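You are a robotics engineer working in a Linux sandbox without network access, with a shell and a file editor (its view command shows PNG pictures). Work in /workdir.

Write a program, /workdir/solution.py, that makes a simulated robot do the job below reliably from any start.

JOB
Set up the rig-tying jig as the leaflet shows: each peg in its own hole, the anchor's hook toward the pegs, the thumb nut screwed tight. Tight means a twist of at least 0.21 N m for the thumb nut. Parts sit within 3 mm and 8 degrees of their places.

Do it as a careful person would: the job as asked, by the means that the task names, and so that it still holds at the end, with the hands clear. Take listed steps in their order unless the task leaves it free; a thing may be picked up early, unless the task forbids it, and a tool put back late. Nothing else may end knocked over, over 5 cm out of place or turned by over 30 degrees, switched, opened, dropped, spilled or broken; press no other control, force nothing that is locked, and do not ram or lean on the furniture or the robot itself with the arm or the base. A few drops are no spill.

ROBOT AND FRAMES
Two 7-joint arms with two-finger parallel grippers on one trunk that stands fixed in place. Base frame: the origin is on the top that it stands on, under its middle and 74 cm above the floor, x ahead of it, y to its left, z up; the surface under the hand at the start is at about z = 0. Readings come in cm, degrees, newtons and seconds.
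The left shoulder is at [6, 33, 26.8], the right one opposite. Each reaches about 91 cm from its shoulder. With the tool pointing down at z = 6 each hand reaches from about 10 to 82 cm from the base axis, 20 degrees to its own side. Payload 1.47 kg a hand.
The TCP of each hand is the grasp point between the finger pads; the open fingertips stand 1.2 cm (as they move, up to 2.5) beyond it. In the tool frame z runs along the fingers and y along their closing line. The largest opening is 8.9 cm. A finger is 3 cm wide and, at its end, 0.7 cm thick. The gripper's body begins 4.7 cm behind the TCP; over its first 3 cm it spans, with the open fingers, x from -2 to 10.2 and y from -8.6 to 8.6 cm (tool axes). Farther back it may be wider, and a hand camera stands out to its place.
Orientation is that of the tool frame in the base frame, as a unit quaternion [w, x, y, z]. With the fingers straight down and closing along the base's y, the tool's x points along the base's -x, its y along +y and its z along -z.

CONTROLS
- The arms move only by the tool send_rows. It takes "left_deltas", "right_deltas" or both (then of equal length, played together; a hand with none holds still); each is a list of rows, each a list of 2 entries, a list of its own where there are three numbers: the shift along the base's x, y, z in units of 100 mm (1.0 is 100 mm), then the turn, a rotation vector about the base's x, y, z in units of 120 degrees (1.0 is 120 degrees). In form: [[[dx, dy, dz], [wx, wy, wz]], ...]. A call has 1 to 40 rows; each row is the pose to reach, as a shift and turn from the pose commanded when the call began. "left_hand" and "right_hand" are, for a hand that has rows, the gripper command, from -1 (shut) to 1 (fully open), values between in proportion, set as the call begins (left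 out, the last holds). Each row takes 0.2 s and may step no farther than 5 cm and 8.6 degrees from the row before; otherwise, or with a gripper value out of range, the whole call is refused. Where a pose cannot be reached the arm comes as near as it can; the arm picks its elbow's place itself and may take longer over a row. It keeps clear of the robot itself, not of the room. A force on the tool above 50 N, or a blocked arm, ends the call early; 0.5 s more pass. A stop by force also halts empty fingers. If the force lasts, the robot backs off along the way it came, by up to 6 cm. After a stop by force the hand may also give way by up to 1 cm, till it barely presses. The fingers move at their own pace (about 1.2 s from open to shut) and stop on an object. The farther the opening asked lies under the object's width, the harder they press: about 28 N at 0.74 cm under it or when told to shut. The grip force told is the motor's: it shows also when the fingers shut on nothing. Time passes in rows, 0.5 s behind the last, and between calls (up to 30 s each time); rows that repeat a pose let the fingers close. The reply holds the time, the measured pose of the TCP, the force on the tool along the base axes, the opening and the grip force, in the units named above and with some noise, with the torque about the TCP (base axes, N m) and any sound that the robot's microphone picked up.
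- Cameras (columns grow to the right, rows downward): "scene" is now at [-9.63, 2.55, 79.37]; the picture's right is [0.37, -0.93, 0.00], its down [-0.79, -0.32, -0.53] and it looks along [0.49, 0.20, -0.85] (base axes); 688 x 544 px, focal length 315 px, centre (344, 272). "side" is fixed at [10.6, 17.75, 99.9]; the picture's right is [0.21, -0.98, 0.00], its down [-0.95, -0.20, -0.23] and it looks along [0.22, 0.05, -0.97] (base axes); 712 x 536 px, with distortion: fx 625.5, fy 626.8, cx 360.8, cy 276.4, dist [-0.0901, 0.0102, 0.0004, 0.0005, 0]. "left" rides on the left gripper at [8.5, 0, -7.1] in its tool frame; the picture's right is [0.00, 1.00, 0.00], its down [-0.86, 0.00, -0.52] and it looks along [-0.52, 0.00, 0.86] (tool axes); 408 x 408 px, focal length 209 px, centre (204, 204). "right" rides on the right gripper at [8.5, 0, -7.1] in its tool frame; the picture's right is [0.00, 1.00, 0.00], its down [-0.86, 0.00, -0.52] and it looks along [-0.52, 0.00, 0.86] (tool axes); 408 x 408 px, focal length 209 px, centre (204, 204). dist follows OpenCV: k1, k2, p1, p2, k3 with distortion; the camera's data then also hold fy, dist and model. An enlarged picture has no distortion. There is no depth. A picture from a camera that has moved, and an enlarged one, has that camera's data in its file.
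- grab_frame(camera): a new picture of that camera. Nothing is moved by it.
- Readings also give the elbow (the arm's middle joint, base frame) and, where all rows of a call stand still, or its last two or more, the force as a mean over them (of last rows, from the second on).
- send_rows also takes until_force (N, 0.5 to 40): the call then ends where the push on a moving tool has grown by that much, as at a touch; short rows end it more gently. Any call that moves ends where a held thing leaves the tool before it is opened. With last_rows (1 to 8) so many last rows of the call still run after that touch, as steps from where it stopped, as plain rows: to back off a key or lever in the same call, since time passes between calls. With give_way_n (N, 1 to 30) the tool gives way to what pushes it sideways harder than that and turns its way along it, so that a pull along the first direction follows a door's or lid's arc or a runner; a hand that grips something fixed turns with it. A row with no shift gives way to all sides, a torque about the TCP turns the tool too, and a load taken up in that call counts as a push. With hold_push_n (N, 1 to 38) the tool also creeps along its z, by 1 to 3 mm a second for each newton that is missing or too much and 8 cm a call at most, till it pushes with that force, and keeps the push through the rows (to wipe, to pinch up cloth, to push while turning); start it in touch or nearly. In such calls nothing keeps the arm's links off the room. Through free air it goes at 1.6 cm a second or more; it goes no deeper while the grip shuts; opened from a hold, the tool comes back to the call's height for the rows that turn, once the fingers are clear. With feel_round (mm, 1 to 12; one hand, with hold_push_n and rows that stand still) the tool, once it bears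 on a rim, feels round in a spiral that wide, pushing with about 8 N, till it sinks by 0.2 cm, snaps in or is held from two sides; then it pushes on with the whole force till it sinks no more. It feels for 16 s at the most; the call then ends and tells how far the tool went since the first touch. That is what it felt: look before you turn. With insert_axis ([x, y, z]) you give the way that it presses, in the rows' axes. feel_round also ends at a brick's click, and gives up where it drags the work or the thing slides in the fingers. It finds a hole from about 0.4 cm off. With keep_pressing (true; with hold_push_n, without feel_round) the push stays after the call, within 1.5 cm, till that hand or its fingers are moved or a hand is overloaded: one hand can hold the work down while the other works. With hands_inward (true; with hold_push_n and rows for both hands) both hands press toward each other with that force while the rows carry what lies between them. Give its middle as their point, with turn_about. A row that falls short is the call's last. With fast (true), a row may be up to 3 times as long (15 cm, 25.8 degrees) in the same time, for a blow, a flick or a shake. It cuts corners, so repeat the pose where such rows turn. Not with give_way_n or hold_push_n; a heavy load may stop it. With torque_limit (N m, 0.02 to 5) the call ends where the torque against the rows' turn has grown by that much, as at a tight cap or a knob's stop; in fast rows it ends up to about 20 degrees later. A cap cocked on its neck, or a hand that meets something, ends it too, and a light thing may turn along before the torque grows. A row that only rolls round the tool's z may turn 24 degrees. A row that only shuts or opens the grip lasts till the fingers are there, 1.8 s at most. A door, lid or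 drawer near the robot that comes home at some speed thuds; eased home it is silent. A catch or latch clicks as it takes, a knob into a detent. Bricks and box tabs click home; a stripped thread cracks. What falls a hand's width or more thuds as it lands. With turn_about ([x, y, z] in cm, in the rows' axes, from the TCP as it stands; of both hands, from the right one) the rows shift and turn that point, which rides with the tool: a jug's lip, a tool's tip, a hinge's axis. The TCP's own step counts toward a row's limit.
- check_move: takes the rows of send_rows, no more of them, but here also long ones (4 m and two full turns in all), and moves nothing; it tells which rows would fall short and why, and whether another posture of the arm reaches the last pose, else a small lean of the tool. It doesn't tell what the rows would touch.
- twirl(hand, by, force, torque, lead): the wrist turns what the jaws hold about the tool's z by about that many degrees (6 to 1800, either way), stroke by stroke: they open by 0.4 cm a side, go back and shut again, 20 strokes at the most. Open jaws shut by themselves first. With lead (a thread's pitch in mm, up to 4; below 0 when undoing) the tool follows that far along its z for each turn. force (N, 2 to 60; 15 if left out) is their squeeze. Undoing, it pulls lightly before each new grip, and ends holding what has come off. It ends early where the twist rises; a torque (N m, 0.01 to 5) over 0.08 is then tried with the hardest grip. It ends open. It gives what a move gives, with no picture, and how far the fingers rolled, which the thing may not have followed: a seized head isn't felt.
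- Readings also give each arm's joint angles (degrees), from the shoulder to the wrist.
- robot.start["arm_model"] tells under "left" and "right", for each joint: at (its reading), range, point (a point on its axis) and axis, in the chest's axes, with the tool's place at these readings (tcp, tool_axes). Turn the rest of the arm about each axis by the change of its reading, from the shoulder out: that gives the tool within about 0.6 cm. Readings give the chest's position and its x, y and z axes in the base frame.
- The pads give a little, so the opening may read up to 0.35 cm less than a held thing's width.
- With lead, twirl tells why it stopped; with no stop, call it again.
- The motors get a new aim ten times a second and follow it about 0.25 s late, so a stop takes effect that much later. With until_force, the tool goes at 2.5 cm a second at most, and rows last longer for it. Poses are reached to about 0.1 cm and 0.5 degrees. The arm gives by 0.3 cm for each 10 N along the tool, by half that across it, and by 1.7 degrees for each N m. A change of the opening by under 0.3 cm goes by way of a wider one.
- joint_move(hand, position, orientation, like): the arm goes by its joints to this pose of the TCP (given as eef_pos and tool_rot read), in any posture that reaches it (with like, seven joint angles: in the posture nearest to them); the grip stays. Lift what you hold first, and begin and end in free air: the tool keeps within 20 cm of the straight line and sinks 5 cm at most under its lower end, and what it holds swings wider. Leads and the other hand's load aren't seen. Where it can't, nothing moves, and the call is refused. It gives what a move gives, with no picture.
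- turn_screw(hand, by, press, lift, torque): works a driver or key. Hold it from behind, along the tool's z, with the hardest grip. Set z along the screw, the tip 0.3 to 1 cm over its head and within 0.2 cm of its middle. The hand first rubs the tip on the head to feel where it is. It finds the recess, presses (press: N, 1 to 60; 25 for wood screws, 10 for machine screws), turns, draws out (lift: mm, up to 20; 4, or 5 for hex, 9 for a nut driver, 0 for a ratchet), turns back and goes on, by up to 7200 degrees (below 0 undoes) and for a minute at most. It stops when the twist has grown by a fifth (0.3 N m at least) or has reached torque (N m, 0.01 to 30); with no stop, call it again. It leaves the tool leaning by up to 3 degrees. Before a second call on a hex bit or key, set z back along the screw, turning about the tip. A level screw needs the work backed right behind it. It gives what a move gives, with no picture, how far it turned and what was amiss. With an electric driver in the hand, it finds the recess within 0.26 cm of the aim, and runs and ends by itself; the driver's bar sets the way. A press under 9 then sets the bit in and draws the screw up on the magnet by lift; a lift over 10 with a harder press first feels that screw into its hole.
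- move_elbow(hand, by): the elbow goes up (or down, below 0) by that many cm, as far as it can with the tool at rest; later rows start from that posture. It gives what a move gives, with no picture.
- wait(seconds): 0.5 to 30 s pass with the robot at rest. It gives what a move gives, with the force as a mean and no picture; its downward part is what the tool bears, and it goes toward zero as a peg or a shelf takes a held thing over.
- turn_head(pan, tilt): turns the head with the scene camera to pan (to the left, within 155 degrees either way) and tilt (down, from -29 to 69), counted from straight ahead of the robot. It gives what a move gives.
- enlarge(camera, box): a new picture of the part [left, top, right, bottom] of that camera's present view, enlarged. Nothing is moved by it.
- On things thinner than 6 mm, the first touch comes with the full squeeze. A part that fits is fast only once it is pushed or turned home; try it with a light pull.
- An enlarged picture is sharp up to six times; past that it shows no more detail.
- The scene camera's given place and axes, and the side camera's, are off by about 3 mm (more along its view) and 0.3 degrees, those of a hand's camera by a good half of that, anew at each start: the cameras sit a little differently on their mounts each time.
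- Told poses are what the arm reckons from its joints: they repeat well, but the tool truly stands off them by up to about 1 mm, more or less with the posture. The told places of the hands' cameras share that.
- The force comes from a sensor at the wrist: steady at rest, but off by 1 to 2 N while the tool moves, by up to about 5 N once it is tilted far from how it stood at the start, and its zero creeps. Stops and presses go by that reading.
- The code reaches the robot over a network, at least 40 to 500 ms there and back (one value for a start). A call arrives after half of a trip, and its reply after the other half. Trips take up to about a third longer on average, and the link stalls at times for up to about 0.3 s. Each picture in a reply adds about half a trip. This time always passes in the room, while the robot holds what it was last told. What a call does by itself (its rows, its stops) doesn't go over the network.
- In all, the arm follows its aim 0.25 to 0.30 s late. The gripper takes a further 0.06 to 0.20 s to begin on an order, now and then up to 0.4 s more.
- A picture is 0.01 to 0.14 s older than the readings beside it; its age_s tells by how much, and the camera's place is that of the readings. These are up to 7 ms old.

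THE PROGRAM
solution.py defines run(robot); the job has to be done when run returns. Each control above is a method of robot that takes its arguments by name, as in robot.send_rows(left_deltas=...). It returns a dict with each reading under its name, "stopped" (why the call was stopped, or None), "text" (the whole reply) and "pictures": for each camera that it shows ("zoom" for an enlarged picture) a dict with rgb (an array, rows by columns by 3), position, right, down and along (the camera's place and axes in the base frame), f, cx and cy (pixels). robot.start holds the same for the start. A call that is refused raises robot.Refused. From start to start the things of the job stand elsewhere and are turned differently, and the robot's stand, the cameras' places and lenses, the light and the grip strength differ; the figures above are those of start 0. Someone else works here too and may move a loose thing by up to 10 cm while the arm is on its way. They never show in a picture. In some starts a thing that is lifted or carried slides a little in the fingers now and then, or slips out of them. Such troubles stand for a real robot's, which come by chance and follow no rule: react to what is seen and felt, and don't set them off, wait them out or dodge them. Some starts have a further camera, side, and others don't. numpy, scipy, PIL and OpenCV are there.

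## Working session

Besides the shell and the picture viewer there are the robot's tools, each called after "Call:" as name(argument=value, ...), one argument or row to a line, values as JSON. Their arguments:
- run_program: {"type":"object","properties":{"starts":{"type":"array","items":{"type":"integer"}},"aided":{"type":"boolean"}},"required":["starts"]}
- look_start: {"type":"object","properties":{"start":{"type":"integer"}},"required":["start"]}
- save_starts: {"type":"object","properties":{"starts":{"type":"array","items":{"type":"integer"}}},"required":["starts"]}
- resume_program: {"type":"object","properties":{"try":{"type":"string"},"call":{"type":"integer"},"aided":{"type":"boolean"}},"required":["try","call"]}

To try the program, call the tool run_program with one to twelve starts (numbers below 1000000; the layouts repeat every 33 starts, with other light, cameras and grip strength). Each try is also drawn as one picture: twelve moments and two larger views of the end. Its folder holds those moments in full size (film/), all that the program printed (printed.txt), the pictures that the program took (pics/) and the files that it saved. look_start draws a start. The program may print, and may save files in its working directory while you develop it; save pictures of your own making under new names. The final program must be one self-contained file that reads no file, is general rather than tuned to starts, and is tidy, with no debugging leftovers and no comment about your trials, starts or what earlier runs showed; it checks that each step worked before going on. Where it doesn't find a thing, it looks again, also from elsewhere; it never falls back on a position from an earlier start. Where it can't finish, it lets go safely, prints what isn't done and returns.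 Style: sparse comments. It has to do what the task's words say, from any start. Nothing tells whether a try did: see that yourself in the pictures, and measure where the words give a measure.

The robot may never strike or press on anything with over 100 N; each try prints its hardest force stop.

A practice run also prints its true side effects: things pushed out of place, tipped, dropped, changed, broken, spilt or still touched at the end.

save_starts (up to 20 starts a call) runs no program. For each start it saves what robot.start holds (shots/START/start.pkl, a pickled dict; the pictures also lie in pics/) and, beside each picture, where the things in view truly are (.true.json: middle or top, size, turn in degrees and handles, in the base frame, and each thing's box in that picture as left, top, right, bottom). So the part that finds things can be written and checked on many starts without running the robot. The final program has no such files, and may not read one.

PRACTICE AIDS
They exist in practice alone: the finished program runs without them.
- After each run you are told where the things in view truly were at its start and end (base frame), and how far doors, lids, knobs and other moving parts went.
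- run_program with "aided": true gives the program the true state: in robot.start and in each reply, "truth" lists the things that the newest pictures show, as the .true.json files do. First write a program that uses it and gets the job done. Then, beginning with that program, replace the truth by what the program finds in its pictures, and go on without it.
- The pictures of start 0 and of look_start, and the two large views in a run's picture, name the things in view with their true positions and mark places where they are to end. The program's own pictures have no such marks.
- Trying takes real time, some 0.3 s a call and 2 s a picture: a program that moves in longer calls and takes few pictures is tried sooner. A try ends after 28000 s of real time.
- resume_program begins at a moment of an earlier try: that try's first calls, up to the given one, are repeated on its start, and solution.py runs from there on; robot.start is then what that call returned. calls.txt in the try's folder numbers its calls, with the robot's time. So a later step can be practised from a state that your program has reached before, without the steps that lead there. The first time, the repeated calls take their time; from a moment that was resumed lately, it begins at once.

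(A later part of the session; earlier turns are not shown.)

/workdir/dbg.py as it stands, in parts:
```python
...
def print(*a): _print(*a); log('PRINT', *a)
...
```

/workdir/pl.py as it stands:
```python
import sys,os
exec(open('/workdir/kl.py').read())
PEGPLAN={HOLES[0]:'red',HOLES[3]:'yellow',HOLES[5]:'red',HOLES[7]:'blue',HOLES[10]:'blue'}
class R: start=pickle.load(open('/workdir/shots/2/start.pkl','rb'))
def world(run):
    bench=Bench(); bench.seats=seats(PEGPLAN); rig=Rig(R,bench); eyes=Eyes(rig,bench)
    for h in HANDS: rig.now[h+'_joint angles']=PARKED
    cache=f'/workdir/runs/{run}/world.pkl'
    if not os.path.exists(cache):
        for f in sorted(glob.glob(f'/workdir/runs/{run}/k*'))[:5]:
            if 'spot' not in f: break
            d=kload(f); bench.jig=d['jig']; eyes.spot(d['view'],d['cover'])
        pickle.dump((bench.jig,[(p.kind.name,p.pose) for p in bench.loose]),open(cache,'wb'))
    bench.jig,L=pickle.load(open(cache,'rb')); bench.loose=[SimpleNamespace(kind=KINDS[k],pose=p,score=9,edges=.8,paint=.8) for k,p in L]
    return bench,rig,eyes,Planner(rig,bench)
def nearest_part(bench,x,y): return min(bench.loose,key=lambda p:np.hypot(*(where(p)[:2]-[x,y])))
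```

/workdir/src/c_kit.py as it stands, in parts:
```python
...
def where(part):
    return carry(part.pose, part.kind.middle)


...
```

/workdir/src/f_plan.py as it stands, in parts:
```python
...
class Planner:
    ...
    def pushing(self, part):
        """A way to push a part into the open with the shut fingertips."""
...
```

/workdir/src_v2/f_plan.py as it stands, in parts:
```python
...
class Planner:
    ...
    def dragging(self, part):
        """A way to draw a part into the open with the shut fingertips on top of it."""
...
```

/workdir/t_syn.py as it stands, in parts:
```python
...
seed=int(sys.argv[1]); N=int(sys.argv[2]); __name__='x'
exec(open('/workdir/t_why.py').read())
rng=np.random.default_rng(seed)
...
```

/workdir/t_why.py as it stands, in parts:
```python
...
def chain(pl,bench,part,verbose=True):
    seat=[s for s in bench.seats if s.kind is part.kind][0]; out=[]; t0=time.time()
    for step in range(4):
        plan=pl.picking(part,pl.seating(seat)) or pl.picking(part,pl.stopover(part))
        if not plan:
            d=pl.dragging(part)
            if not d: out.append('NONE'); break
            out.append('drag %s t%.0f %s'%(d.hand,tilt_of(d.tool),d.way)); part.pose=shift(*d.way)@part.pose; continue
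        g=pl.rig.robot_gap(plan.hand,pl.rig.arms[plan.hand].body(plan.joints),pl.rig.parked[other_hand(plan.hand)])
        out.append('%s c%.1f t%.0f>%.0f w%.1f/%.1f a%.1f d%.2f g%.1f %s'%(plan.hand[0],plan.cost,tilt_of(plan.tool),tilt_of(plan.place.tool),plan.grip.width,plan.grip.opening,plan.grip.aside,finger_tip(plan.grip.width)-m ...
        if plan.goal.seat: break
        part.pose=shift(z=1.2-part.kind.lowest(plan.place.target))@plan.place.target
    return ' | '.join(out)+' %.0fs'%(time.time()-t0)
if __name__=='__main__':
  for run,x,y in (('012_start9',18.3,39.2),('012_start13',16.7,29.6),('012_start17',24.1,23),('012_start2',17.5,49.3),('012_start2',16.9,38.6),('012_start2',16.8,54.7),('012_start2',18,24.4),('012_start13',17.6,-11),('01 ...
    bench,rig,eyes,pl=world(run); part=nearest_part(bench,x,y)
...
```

```bash
cd /workdir && python - <<'EOF'
s=open('t_why.py').read()
s=s.replace("pl.dragging(part)","pl.pushing(part)").replace("'drag %s","'push %s")
s=s[:s.index("  for run,x,y in")]+"""  for a in sys.argv[1:]:
    run,x,y=a.split(','); bench,rig,eyes,pl=world(run); part=nearest_part(bench,float(x),float(y))
    print(run,part.kind.name,where(part),chain(pl,bench,part),flush=True)
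"""
open('t_why.py','w').write(s)
EOF
(python t_why.py 012_start9,18.3,39.2 012_start13,16.7,29.6 012_start17,24.1,23 014_start15,23.6,27.8 > /tmp/w1 2>&1 &  python t_why.py 012_start2,17.5,49.3 012_start2,16.9,38.6 012_start2,16.8,54.7 012_start2,18,24.4 012_start13,17.6,-11 > /tmp/w2 2>&1; wait); cat /tmp/w1 /tmp/w2
```

```text
012_start9 anchor [18.03 39.66  2.14] l c42.9 t45>45 w2.0/3.6 a1.0 d0.50 g3.7 z-1+0.00 | l c19.0 t30>60 w2.0/3.6 a-0.7 d0.80 g9.6 z0+0.25 | r c8.7 t30>60 w2.0/3.6 a0.3 d0.35 g9.9 SEAT 15s
012_start13 blue peg [16.74 29.56  0.7 ] push right t45 [ 0.  -2.5  0. ] | NONE 16s
012_start17 blue peg [24.1  22.93  1.9 ] NONE 7s
014_start15 blue peg [23.69 27.87  1.9 ] NONE 7s
012_start2 red peg [17.54 49.29  0.7 ] l c11.8 t31>0 w4.5/6.1 a1.0 d0.35 g9.9 z0+0.00 | l c8.7 t45>45 w1.4/3.0 a-1.0 d0.50 g9.9 SEAT 13s
012_start2 yellow peg [16.96 38.76  0.7 ] l c11.9 t30>30 w1.4/3.0 a1.0 d0.35 g4.9 z0+0.00 | r c8.5 t45>45 w1.4/3.0 a-1.0 d0.50 g9.9 SEAT 9s
012_start2 guide [16.83 54.73  0.78] l c14.6 t30>60 w1.6/2.3 a1.0 d0.50 g4.7 z1+0.00 | r c1.6 t0>0 w1.6/3.2 a0.0 d0.80 g9.5 SEAT 4s
012_start2 spool [18.1  24.63  1.83] r c5.0 t13>30 w5.4/7.0 a0.7 d0.80 g4.5 SEAT 4s
012_start13 thumb nut [ 17.59 -11.12   1.48] l c8.8 t30>60 w3.0/4.6 a-0.7 d0.35 g5.6 z1+0.00 | l c1.9 t0>0 w3.0/4.6 a0.0 d0.80 g9.2 SEAT 7s
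```

```bash
cd /workdir && ls && wc -l src/*.py && cat src/a_base.py src/b_arm.py src/c_kit.py
```

```text
build.py
dbg.py
ds.py
fl.sh
k0.py
kl.py
km.py
lg.sh
m1.py
m2.py
meas.py
mk_probe.py
mk_probe2.py
mont.py
p_data.py
p_lim.py
p_phys.py
pics
pl.py
probe_base.py
probe_jm.py
probe_lib.py
runs
shots
sl.sh
sm.py
solution.py
src
src_v1
src_v2
start0
summ.py
t_arm.py
t_base.py
t_base2.py
t_base3.py
t_base4.py
t_cal.py
t_close.py
t_dbg.py
t_dim.py
t_gap.py
t_hand.py
t_jm.py
t_jm2.py
t_lim.py
t_lim2.py
t_lim3.py
t_near.py
t_park.py
t_ref.py
t_ref2.py
t_slip.py
t_spot.py
t_syn.py
t_why.py
t_why2.py
tile.py
v
vt.py
  158 src/a_base.py
  130 src/b_arm.py
  245 src/c_kit.py
  205 src/d_rig.py
  394 src/e_see.py
  216 src/f_plan.py
  234 src/g_eyes.py
  313 src/h_job.py
 1895 total
"""Sets up the rig-tying jig after its leaflet. Lengths in cm, angles in degrees, poses as 4x4 matrices."""
import copy
import heapq
import itertools
from collections import Counter
from contextlib import suppress
from functools import cache, cached_property
from types import SimpleNamespace

import cv2
import numpy as np
from numpy.lib.stride_tricks import sliding_window_view
from scipy.sparse import csr_matrix
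from scipy.spatial.transform import Rotation

X, Y, Z = np.eye(3)
HANDS = ("left", "right")


class Trouble(Exception):
    """A step did not work out; it may be tried again."""


class Impasse(Trouble):
    """A move can't be made that way."""


# ---------------------------------------------------------------- geometry

def unit(v):
    return v / np.maximum(np.linalg.norm(v, axis=-1, keepdims=True), 1e-12)


def shift(x=0.0, y=0.0, z=0.0):
    pose = np.eye(4)
    pose[:3, 3] = x, y, z
    return pose


def turn(axis, angle, about=(0.0, 0.0, 0.0)):
    """Turn(s) about a line; angle may be an array."""
    a = np.radians(np.asarray(angle, float))[..., None, None]
    k = np.cross(np.eye(3), axis)
    rot = np.eye(3) + np.sin(a) * k + (1 - np.cos(a)) * (k @ k)
    pose = np.zeros(rot.shape[:-2] + (4, 4))
    pose[..., :3, :3], pose[..., :3, 3], pose[..., 3, 3] = rot, about - rot @ about, 1
    return pose


def frame(point, z, x):
    """The pose at point with this z axis and its x axis as near to x as can be."""
    z = unit(np.asarray(z, float))
    y = unit(np.cross(z, x))
    pose = np.eye(4)
    pose[:3] = np.column_stack([np.cross(y, z), y, z, point])
    return pose


def nudge(pose, step, about):
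    """Shifts a pose by step[:3] and turns it about a point by the vector step[3:] (radians)."""
    move = np.eye(4)
    move[:3, :3] = Rotation.from_rotvec(step[3:6]).as_matrix()
    move[:3, 3] = about - move[:3, :3] @ about + step[:3]
    return move @ pose


def carry(pose, points):
    return np.asarray(points) @ np.swapaxes(pose[..., :3, :3], -1, -2) + (
        pose[..., None, :3, 3] if np.ndim(points) > 1 else pose[..., :3, 3])


def inverse(pose):
    return np.linalg.inv(pose)


def angle_between(a, b):
    return np.degrees(np.arccos(np.clip(np.sum(unit(a) * unit(b), -1), -1, 1)))


def turn_between(a, b):
    return Rotation.from_matrix(b[:3, :3] @ a[:3, :3].T).as_rotvec(degrees=True)


def apart(a, b):
    """Distance and angle between two poses."""
    return np.array([np.linalg.norm(a[:3, 3] - b[:3, 3]), np.linalg.norm(turn_between(a, b))])


def heading(v):
    return np.degrees(np.arctan2(v[..., 1], v[..., 0]))


def wrap(angle, period=360.0):
    return (angle + period / 2) % period - period / 2


def balls(start, end, radius, count):
    return np.column_stack([np.linspace(start, end, count), np.full(count, radius)])


DOWN = turn(Y, 180)


def box(size, middle, paint=None):
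    return SimpleNamespace(pose=shift(*middle), half=np.array(size) / 2, round=False, paint=paint)


def rod(radius, start, end, paint=None):
    """A cylinder between two points, or between two heights on the z axis."""
    start, end = (np.array(p, float) if np.ndim(p) else p * Z for p in (start, end))
    half = np.array([radius, radius, np.linalg.norm(end - start) / 2])
    return SimpleNamespace(pose=frame((start + end) / 2, end - start, [1, 0.01, 0.01]), half=half, round=True, paint=paint)


def moved(solids, pose):
    return [SimpleNamespace(**{**vars(solid), "pose": pose @ solid.pose}) for solid in solids]


def distance(solid, points):
    """Signed distance from a solid."""
    local = (points - solid.pose[:3, 3]) @ solid.pose[:3, :3]
    if solid.round:
        out = np.stack([np.hypot(local[..., 0], local[..., 1]), np.abs(local[..., 2])], -1) - solid.half[1:]
    else:
        out = np.abs(local) - solid.half
    return np.linalg.norm(np.maximum(out, 0), axis=-1) + np.minimum(out.max(-1), 0)


def solid_gap(group, solids, enough=3.0):
    """Least gap between each set of balls (..., n, 4) and the solids, told up to enough."""
    flat = group.reshape(-1, 4)
    gap = np.full(len(flat), enough)
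    for solid in solids:
        extent = np.abs(solid.pose[:3, :3]) @ solid.half + enough
        near = np.flatnonzero(flat[:, 2] - flat[:, 3] < solid.pose[2, 3] + extent[2])
        near = near[(np.abs(flat[near, :2] - solid.pose[:2, 3]) < extent[:2] + flat[near, 3:]).all(1)]
        gap[near] = np.minimum(gap[near], distance(solid, flat[near, :3]) - flat[near, 3])
    return gap.reshape(group.shape[:-1]).min(-1)


def hidden(points, eye, solids, skin=0.02):
    """Which points lie in or behind a solid, seen from eye (one place, or one for each point)."""
    covered = np.zeros(points.shape[:-1], bool)
    for solid in solids:
        start = (points - solid.pose[:3, 3]) @ solid.pose[:3, :3]
        way = (eye - points) @ solid.pose[:3, :3] + 1e-9
        half = solid.half - skin
        first, second = (-half - start) / way, (half - start) / way
        enter, leave = np.minimum(first, second), np.maximum(first, second)
        if solid.round:
            a = np.sum(way[..., :2] ** 2, -1)
            b = np.sum(way[..., :2] * start[..., :2], -1) / a
            root = np.sqrt(np.maximum(b * b - (np.sum(start[..., :2] ** 2, -1) - half[0] ** 2) / a, 0))
            enter[..., 0], leave[..., 0] = -b - root, -b + root
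        covered |= np.maximum(enter.max(-1), 0) < np.minimum(leave.min(-1), 1)
    return covered


# ---------------------------------------------------------------- the robot's body

HOME = np.array([0.0, 0, 0, 90, 0, 90, 0])
# Balls (x, y, z, radius) round the right arm's links in the posture HOME, from its shoulder.
LINK_BALLS = (
    np.array([[0, 0, -26.8, 6.4], [0, 0, -23, 5.7], [0, 0, -19, 5.2], [0, 0, -15.5, 4.8], [0, 0, -12, 4.5]]),
    np.vstack([balls([0, -1, -8], [0, -2.5, 0], 4.8, 3), [[0, 2.5, 0, 4.8]]]),
    np.vstack([balls([0, 5, 0], [0, 8.5, 0], 4.9, 2), balls([0, 8.5, 4], [0, 8.5, 12], 4.7, 3),
               balls([0, 5, 12.5], [0, 0, 12.5], 4.8, 2), [[0, 0, 17, 4.7]]]),
    np.vstack([balls([0.5, 0.5, 21.5], [5.2, 3, 29.3], 4.6, 3), [[5.2, -1.5, 29.3, 4.5]]]),
    np.vstack([balls([5.2, -6.5, 29.3], [13, -7, 37], 4.4, 3), balls([14.5, -3, 37], [16, 1.5, 37], 4.5, 2),
               [[22, 0, 37, 4.3]]]),
    np.vstack([balls([26, 0, 37], [29, 0, 37], 4.3, 2), balls([31, -5, 37], [39.5, -7, 37], 3.6, 3)]),
    np.vstack([[[39.5, -1, 37, 3.9], [43, 0, 37, 4.3]], balls([47.1, 0, 38.5], [47.1, 0, 32], 4.1, 3)]),
)
MAST = np.vstack([[[0, 0, 0, 5.2], [0, 0, 4, 4.5], [4, 0, 9, 3.2]], balls([-1, 0, 9], [-8, 0, 75], 3.0, 18)])
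# The space round an arm's foot from which the robot keeps a hand.
POST = rod(7.7, (1.2, 0, -5), (1.2, 0, 40))
# Coarse balls round the hand, in the tool frame.
HAND_BALLS = np.vstack([
    [[0, 0, -16.5, 4.1], [8.9, 0, -8.2, 2.4], [5.5, 0, -10.5, 1.5], [-4.5, 0, -10, 2.7]],
    balls([0, -2, -12.5], [0, 2, -12.5], 3.8, 2), balls([0, -2.8, -7.8], [0, 2.8, -7.8], 3.6, 3),
    balls([0, -5.8, -5], [0, 5.8, -5], 1.7, 2), balls([0, -2.6, -2.5], [0, 2.6, -2.5], 2.0, 2),
    balls([0, -1.6, 0.9], [0, 1.6, 0.9], 1.9, 2)])
FULL_OPENING = 8.9


def finger_tip(opening):
    """How far the fingertips stand beyond the TCP; the fingers swing on links 5.5 cm long."""
    return np.sqrt(5.5 ** 2 - (opening / 2 - 0.85) ** 2) - 2.96


@cache
def hand_points(opening):
    """Fine balls round the hand at this opening, in the tool frame; the fingers' come first."""
    tip, inner = finger_tip(opening), opening / 2
    finger = [[x, inner + 0.35, tip - z, 0.35] for x in np.linspace(-1.25, 1.25, 5) for z in (0.35, 1, 1.8, 2.7, 3.6)]
    finger += [[x, inner + 0.9, tip - z, 0.45] for x in (-0.4, 0.4) for z in (1.2, 2, 3, 4)]
    finger += [[x, inner + 1.1, tip - 4.6, 0.7] for x in (-0.8, 0.8)]
    finger += [[0, inner + 1.1 + y, tip - 4.6 - z, 0.9] for y, z in ((1, 1), (2.2, 2), (3.3, 2.8))]
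    finger = np.array(finger)
    body = [[x, y, -5.9, 1.2] for x in (-1.5, 1.5) for y in np.linspace(-4.2, 4.2, 5)]
    body += [[x, y, z, 0.5] for x, z in ((7.6, -7.9), (9.4, -7.2), (10.2, -8.6)) for y in (-0.9, 0.9)]
    body += [[-5.2, y, z, 0.5] for y in (-1.4, 1.4) for z in (-8.7, -11.4)]
    return np.vstack([finger, finger * [1, -1, 1, 1], body, HAND_BALLS[[0, 2, 4, 5, 6, 7, 8]]])


def ball_gap(a, b):
    """Least gap between the sets of balls a (..., n, 4) and b (..., m, 4)."""
    apart = np.linalg.norm(a[..., :, None, :3] - b[..., None, :, :3], axis=-1)
    return (apart - a[..., :, None, 3] - b[..., None, :, 3]).min((-1, -2))


def carry_balls(pose, group):
    centres = carry(pose, group[:, :3])
    return np.concatenate([centres, np.broadcast_to(group[:, 3:], centres.shape[:-1] + (1,))], -1)


class Arm:
    """Kinematics and shape of one arm."""

    def __init__(self, start, hand):
        model = start["arm_model"][hand]
        self.range = np.array(model["range"])
        self.axis = unit(np.array(model["axis"]))
        self.point = np.array(model["point"]) + start["chest position"]
        tool = frame(np.add(model["tcp"], start["chest position"]), model["tool_axes"][2], model["tool_axes"][0])
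        links = self.links(2 * HOME - model["at"])
        self.axis = np.array([link[:3, :3] @ a for link, a in zip(links, self.axis)])
        self.point = np.array([carry(link, p) for link, p in zip(links, self.point)])
        self.tool = links[7] @ tool
        self.shoulder = self.point[1]
        self.side = 1 if hand == "right" else -1
        self.shape = [group * [1, self.side, 1, 1] + np.append(self.shoulder, 0) for group in LINK_BALLS]
        self.shape.append(carry_balls(self.tool, HAND_BALLS))

    def links(self, joints):
        moved = [np.broadcast_to(np.eye(4), np.shape(joints)[:-1] + (4, 4))]
        for i in range(7):
            moved.append(moved[-1] @ turn(self.axis[i], joints[..., i] - HOME[i], self.point[i]))
        return moved

    def pose(self, joints):
        return self.links(joints)[7] @ self.tool

    def body(self, joints):
        return [carry_balls(link, group) for link, group in zip(self.links(joints), self.shape)]

    def slack(self, joints):
        return np.minimum(joints - self.range[:, 0], self.range[:, 1] - joints).min(-1)

    def postures(self, pose, rolls=np.arange(-168.0, 169, 6)):
        """All joint angles that give this tool pose, at these angles of the last joint."""
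        sixth = pose @ inverse(self.tool) @ turn(self.axis[6], -rolls, self.point[6])
        wrist = carry(sixth, self.point[5]) - self.shoulder
        upper, fore = (self.point[3] - self.shoulder)[::2], (self.point[5] - self.point[3])[::2]
        a, b = np.linalg.norm(upper), np.linalg.norm(fore)
        bend = (np.sum(wrist ** 2, -1) - a * a - b * b) / (2 * a * b)
        elbow = np.degrees(np.arccos(np.clip(bend, -1, 1)) - np.arccos(upper @ fore / a / b))
        fourth = turn(self.axis[3], elbow, self.point[3])
        reach, along = unit(carry(fourth, self.point[5]) - self.shoulder), unit(wrist)
        forearm = fourth[:, :3, :3] @ X
        c = np.sum(forearm * reach, -1)
        normal = unit(forearm - c[:, None] * reach)
        hinge = sixth[:, :3, :3] @ Y
        lean = np.sum(hinge * along, -1)
        first = unit(hinge - lean[:, None] * along)
        swivel = -c * lean / np.sqrt(np.maximum((1 - c * c) * (1 - lean * lean), 1e-12))
        valid = (np.abs(bend) < 1) & (np.abs(swivel) < 1)
        found = []
        for way, flip in itertools.product((1, -1), repeat=2):
            n = swivel[:, None] * first + way * np.sqrt(np.maximum(1 - swivel ** 2, 0))[:, None] * np.cross(along, first)
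            third = np.stack([along, n, np.cross(along, n)], -1) @ np.stack([reach, normal, np.cross(reach, normal)], -2)
            rest = np.swapaxes(third @ fourth[:, :3, :3], 1, 2) @ sixth[:, :3, :3]
            joints = np.degrees(np.column_stack([
                self.side * np.arctan2(flip * third[:, 1, 2], flip * third[:, 0, 2]),
                flip * np.arccos(np.clip(third[:, 2, 2], -1, 1)),
                self.side * np.arctan2(flip * third[:, 2, 1], -flip * third[:, 2, 0]), np.radians(elbow),
                self.side * np.arctan2(rest[:, 2, 1], rest[:, 1, 1]), np.arctan2(rest[:, 0, 2], rest[:, 0, 0]),
                np.radians(rolls)])) + HOME * [1, 1, 1, 1, 1, 1, 0]
            joints[:, 5] = wrap(joints[:, 5])
            found.append(joints[valid & (self.slack(joints) > 0)])
        return np.vstack(found)

    def own_gap(self, body):
        trunk = np.concatenate(body[:3], -2)
        gaps = [ball_gap(np.concatenate(body[5:], -2), trunk), ball_gap(np.concatenate(body[6:], -2), body[3]),
                ball_gap(body[7], body[4]), ball_gap(np.concatenate(body[3:5], -2), np.concatenate(body[:2], -2)),
                ball_gap(body[7][..., 1:, :], body[5]) + 1.5, ball_gap(body[2][..., 2:, :], body[0]) + 1.5]
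        return np.min(gaps, 0)


# ---------------------------------------------------------------- the kit

# The jig's frame lies on the table under the plate's middle; x runs from the anchor to the spindle.
MAT_TOP, PLATE_TOP, SPINDLE_TOP, TENON = 1.2, 3.2, 7.2, 1.2
ANCHOR_X, GUIDE_X, SPINDLE_X = -15.8, 9.6, 14.6
HOLES = [(x, y) for y in (2.8, -2.8) for x in -12.0 + 3.6 * np.arange(6)]
THREAD_LEAD, TIGHT = 1.25, 0.21
BOARD = box((68, 32, MAT_TOP), (0, 5, MAT_TOP / 2))
PLATE = box((36, 11.6, PLATE_TOP - MAT_TOP), (0, 0, (PLATE_TOP + MAT_TOP) / 2))
SPINDLE = rod(0.4, (SPINDLE_X, 0, PLATE_TOP), (SPINDLE_X, 0, SPINDLE_TOP))
RACK = box((9.8, 15.2, 1.4), (-26.1, -0.5, 1.9))
STANDS = [rod(1.1, (7, 12, MAT_TOP), (7, 12, 2.1)), rod(1.5, (23.5, -5.5, MAT_TOP), (23.5, -5.5, 2.1))]
SUPPORTS = [box((400, 400, 10), (0, 0, -5)), BOARD, PLATE, RACK, *STANDS,
            box((3.6, 3.6, 1.4), (-7, 12, 1.9)), box((3.6, 3.6, 1.4), (-13.5, 12, 1.9)),
            box((37.6, 13.2, 0.6), (0, 0, 1.5))]
SPARE_PEG = rod(0.9, (-29, -0.5, 2.6), (-29, -0.5, 5.9))
LEAFLET = moved([box((50, 20, 36), (0, 10, 18))], shift(0, 22, 0) @ turn(X, -32))[0]
WALL = box((400, 10, 200), (0, 46, 100))
UPRIGHT, OVER = np.eye(4), turn(Y, 180)
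ON_BACK, ON_HOOK, ON_SIDES = turn(Y, -90), turn(Y, 58), [turn(X, 90), turn(X, -90)]


def rims(solid, spacing):
    """Points along a solid's sharp edges, each with its piece of edge as a vector."""
    if solid.round:
        count = int(np.clip(2 * np.pi * solid.half[0] / spacing, 12, 48)) // 4 * 4
        ring = turn(Z, np.arange(count) * 360 / count)[:, :3]
        points = np.vstack([(ring[..., 0] + end * Z) * solid.half for end in (-1, 1)])
        pieces = np.vstack([ring[..., 1]] * 2) * 2 * np.pi * solid.half[0] / count
    else:
        points, pieces = [], []
        for axis, a, b in itertools.product(range(3), (-1, 1), (-1, 1)):
            count = int(np.clip(2 * solid.half[axis] / spacing, 2, 60))
            points += [np.roll([t, a, b], axis) * solid.half for t in (np.arange(count) + 0.5) * 2 / count - 1]
            pieces += [np.eye(3)[axis] * 2 * solid.half[axis] / count] * count
    return carry(solid.pose, points), np.array(pieces) @ solid.pose[:3, :3].T


def skin(solid, spacing=0.35):
    """Points spread over a solid's surface, each with its piece of surface as a normal vector."""
    counts = np.ceil(2 * solid.half / spacing).astype(int)
    cell = 2 * solid.half / counts
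    lines = [(np.arange(count) + 0.5) * step - half for count, step, half in zip(counts, cell, solid.half)]
    points, normals = [], []
    for axis, side in itertools.product([2] if solid.round else range(3), (-1, 1)):
        face = np.array(list(itertools.product(*[[side * solid.half[i]] if i == axis else lines[i] for i in range(3)])))
        face = face[np.hypot(face[:, 0], face[:, 1]) < (solid.half[0] - 0.04 if solid.round else np.inf)]
        points.append(face)
        normals.append(np.tile(side * np.eye(3)[axis] * cell.prod() / cell[axis], (len(face), 1)))
    if solid.round:
        ring = turn(Z, np.linspace(0, 360, 3 * counts[0], endpoint=False))[:, :3, 0]
        points += [ring * solid.half + z * Z for z in lines[2]]
        normals += [ring * 2 * np.pi * solid.half[0] / len(ring) * cell[2]] * counts[2]
    return carry(solid.pose, np.vstack(points)), np.vstack(normals) @ solid.pose[:3, :3].T


class Shape:
    """The edges and painted faces of a set of solids; a later solid paints over an earlier one."""

    def __init__(self, solids, spacing=0.25):
        self.solids = solids
        self.edge, pieces = map(np.vstack, zip(*[rims(solid, spacing) for solid in solids]))
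        self.height = self.edge[:, 2].max()
        self.middle = Z * self.height / 2
        self.radius = np.linalg.norm(self.edge - self.middle, axis=1).max()
        cores = []
        for solid in solids:
            count = int(np.round(2 * solid.half[2] / spacing)) * solid.round
            for share, side in itertools.product((np.arange(count) + 0.5) * 2 / max(count, 1) - 1, (-1, 1)):
                way = solid.pose[:3, 2] * solid.half[2]
                cores.append([*(solid.pose[:3, 3] + share * way), *(2 * way / count), side * solid.half[0]])
        self.cores = np.array(cores).reshape(-1, 7)
        self.pieces = np.vstack([pieces, self.cores[:, 3:6]])
        self.faces = {}
        for i, solid in enumerate(solids):
            if solid.paint:
                face = np.hstack(skin(solid))
                for later in solids[i + 1:]:
                    face = face[distance(later, face[:, :3]) > 0.01]
                self.faces[solid.paint] = np.vstack([self.faces.get(solid.paint, face[:0]), face])

    def outline(self, poses, view, cover=()):
        """Edge points in the shape's frame, their pixels, the edges' normals there and their visible lengths."""
        eye = carry(inverse(poses), view.eye)[..., None, :]
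        core, along, radius = self.cores[:, :3], unit(self.cores[:, 3:6]), self.cores[:, 6:]
        across = np.cross(along, eye - core)
        lean = np.clip(radius / np.maximum(np.linalg.norm(across, axis=-1, keepdims=True), 1e-6), -1, 1)
        flank = core + radius * (unit(across) * np.sqrt(1 - lean ** 2) + np.cross(unit(across), along) * lean)
        points = np.concatenate([np.broadcast_to(self.edge, flank.shape[:-2] + self.edge.shape), flank], -2)
        placed = carry(poses, points)
        pixels = view.pixels(placed)
        way = view.pixels(carry(poses, points + self.pieces)) - pixels
        shown = view.shows(pixels) & ~hidden(points, eye, self.solids) & ~hidden(placed, view.eye, cover)
        length = np.linalg.norm(way, axis=-1) / view.scale(placed) * shown
        return points, pixels, unit(way[..., ::-1] * [1, -1]), length

    def patches(self, paint, poses, view, cover=()):
        """Pixels of the faces with this paint, and their visible areas; metal shows its colour only from above."""
        spots, normals = self.faces[paint][:, :3], self.faces[paint][:, 3:]
        eye = carry(inverse(poses), view.eye)[..., None, :]
        placed = carry(poses, spots)
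        pixels = view.pixels(placed)
        area = np.maximum(np.sum(normals * unit(eye - spots), -1), 0) * view.shows(pixels)
        area *= ~hidden(np.broadcast_to(spots, placed.shape), eye, self.solids) & ~hidden(placed, view.eye, cover)
        if paint in ("steel", "brass"):
            area *= np.where(poses[..., 2, :3] @ unit(normals).T > 0.5, 1, 0.3 * (paint == "brass"))
        return pixels, area * np.clip(25 / np.linalg.norm(normals, axis=1).sum(), 1.5, 7)


class Kind(Shape):
    """A kind of part, its frame at its foot with z up as fitted. A pinch is a point, a closing line, a width and a cost."""

    def __init__(self, name, solids, pinches, rests, turns=0, depth=1.0, squeeze=1.0):
        super().__init__(solids)
        self.name, self.rests, self.depth, self.squeeze = name, rests, depth, squeeze
        self.pinches = [(np.array(point, float), axis, width, cost) for point, axis, width, cost in pinches]
        self.round = turns == 0
        self.twins = turn(Z, np.arange(0, 360, 360 / (turns or 24)))
        self.flat = self.height < 0.4
        self.reversible = self.round and not any(rest is OVER for rest in rests)

    def lowest(self, poses):
        return (poses[..., 2, :3] @ self.edge.T).min(-1) + poses[..., 2, 3]

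    def nearest(self, pose, other):
        """Of the poses that look like this one, the nearest to another."""
        if self.reversible and pose[:3, 2] @ other[:3, 2] < 0:
            pose = pose @ turn(Y, 180, self.middle)
        if self.round:
            return frame(pose[:3, 3], pose[:3, 2], np.cross(other[:3, 1], pose[:3, 2]) + 1e-6)
        return max(pose @ self.twins, key=lambda twin: np.sum(twin[:3, :3] * other[:3, :3]))


def peg(colour):
    solids = [rod(0.4, 0.15, 1.23, colour), rod(0.7, 1.23, 2.2, colour), rod(0.46, 2.38, 2.73, colour),
              rod(0.7, 2.94, 4.46, colour), rod(0.28, 0, 0.15)]
    pinches = [((0, 0, 3.7), Y, 1.4, 0), ((0, 0, 1.7), Y, 1.4, 2), ((0, 0, 2.23), Z, 4.5, 3)]
    return Kind(f"{colour} peg", solids, pinches, [UPRIGHT, ON_BACK, OVER], depth=1.5)


def washer(name, radius, thickness, paint):
    solids = [rod(radius, 0, thickness, paint), rod(0.53, 0, thickness)]
    return Kind(name, solids, [((0, 0, thickness / 2), Y, 2 * radius, 0)], [UPRIGHT], depth=0.5, squeeze=0.45)


PEGS = {colour: peg(colour) for colour in ("red", "yellow", "blue")}
ANCHOR = Kind(
    "anchor",
    [box((1.35, 1.35, 1.24), (0, 0, 0.62)), box((1.96, 1.96, 3.04), (0, 0, 2.76), "steel"),
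     rod(0.2, (1, 0, 2.55), (1.78, 0, 2.55), "brass"), rod(0.2, (1.78, 0, 2.57), (2.08, 0, 2.92), "brass"),
     rod(0.2, (2.1, 0, 2.92), (2.1, 0, 3.64), "brass")],
    [((0, 0, 3.2), Y, 2.0, 0), ((0, 0, 1.9), Y, 2.0, 1.5), ((0.65, 0, 3.25), X, 3.3, 2), ((0, 0, 2.14), Z, 4.3, 3)],
    [UPRIGHT, ON_BACK, *ON_SIDES, OVER, ON_HOOK], turns=1, depth=1.2)
GUIDE = Kind(
    "guide",
    [box((0.97, 0.97, 1.22), (0, 0, 0.61), "black"), box((1.56, 1.56, 2.38), (0, 0, 2.41), "black"),
     rod(0.74, (-0.2, 0, 4.33), (0.2, 0, 4.33), "white"), rod(0.41, (-0.2, 0, 4.33), (0.2, 0, 4.33))],
    [((0, 0, z), axis, 1.6, cost) for z, cost in ((2.8, 0), (2.0, 1.5)) for axis in (X, Y)],
    [UPRIGHT, ON_BACK, ON_SIDES[0]], turns=2, depth=0.8)
FELT = washer("felt pad", 2.0, 0.3, "red")
DISC = washer("brake disc", 1.6, 0.2, "steel")
SPOOL = Kind(
    "spool",
    [rod(2.7, 0, 0.2, "black"), rod(2.55, 0.2, 2.0), rod(2.7, 2.0, 2.2, "black"), rod(2.2, 0, 2.2, "green"),
     rod(0.9, 0, 2.2, "black"), rod(0.55, 0, 2.2)],
    [((0, 0, 1.1), Y, 5.4, 0), ((0, 0, 1.1), Z, 2.2, 3)], [UPRIGHT, ON_BACK], depth=1.2)
NUT = Kind(
    "thumb nut", [rod(0.7, 0, 0.5), rod(1.48, 0.5, 1.5, "brass"), rod(0.43, 0, 1.5)],
    [((0, 0, 1.0), Y, 3.0, 0), ((0, 0, 1.25), Y, 3.0, 1), ((0, 0, 0.75), Y, 3.0, 1), ((0, 0, 0.75), Z, 1.5, 3)], [UPRIGHT, ON_BACK, OVER], depth=0.8)
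JIG = Shape([PLATE, SPINDLE, box((1.47, 1.47, 0.2), (ANCHOR_X, 0, PLATE_TOP - 0.1)),
             box((1.07, 1.07, 0.2), (GUIDE_X, 0, PLATE_TOP - 0.1)),
             *[rod(0.43, (x, y, PLATE_TOP - 0.1), (x, y, PLATE_TOP)) for x, y in HOLES]])


def seats(pegs):
    """The steps in the leaflet's order: what goes where, and at what height its foot meets the jig."""
    sunk = PLATE_TOP - TENON
    steps = [(ANCHOR, ANCHOR_X, 0, sunk), (GUIDE, GUIDE_X, 0, sunk)]
    steps += [(PEGS[colour], x, y, sunk) for (x, y), colour in sorted(pegs.items())]
    height = PLATE_TOP
    for kind in (FELT, SPOOL, DISC, NUT):
        steps.append((kind, SPINDLE_X, 0, height))
        height += kind.height
    return [SimpleNamespace(kind=kind, pose=shift(x, y, z), entry=PLATE_TOP if z == sunk else SPINDLE_TOP,
                            filled=False, tight=kind is not NUT, misses=0) for kind, x, y, z in steps]


def where(part):
    return carry(part.pose, part.kind.middle)


class Bench:
    """Where the jig and the parts are believed to be."""

    def __init__(self):
        self.jig = None
        self.seats = []
        self.loose = []

    def missing(self, kind):
        """How many parts of a kind are neither fitted nor found."""
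        return (sum(seat.kind is kind and not seat.filled for seat in self.seats)
                - sum(part.kind is kind for part in self.loose))

    def fitted(self):
        return [SimpleNamespace(kind=seat.kind, pose=self.jig @ seat.pose) for seat in self.seats if seat.filled]

    def forget(self, part):
        self.loose = [other for other in self.loose if other is not part]

    def supports(self, margin=0.0):
        solids = moved(SUPPORTS, self.jig)
        for solid in solids:
            solid.half = solid.half + [margin, margin, 0]
        return solids

    def things(self, but=None):
        solids = moved([SPINDLE, SPARE_PEG, LEAFLET], self.jig)
        for part in self.loose + self.fitted():
            if part is not but:
                solids += moved([solid for solid in part.kind.solids if solid.half.max() > 0.3], part.pose)
        return solids

    def room(self):
        """What an arm on its way keeps clear of."""
        low = box((400, 400, 20), (0, 0, SPINDLE_TOP + 0.3 - 10))
        if self.jig is None:
            return [low, box((40, 400, 28), (66, 0, 14))]
        return [low] + moved([LEAFLET, WALL], self.jig)

    def height(self, points):
        """Height of the surface under these points."""
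        local = carry(inverse(self.jig), points)
        height = np.zeros(local.shape[:-1])
        for solid in SUPPORTS[1:-1]:
            level = np.concatenate([local[..., :2], np.full_like(local[..., :1], solid.pose[2, 3])], -1)
            height = np.maximum(height, (distance(solid, level) < 0) * (solid.pose[2, 3] + solid.half[2]))
        return height

    def within(self, points):
        """Which points lie where a loose part may be."""
        local = carry(inverse(self.jig), points)
        return (np.abs(local[..., 0]) < 60) & (local[..., 1] < 22.5) & (points[..., 0] > -5)
```

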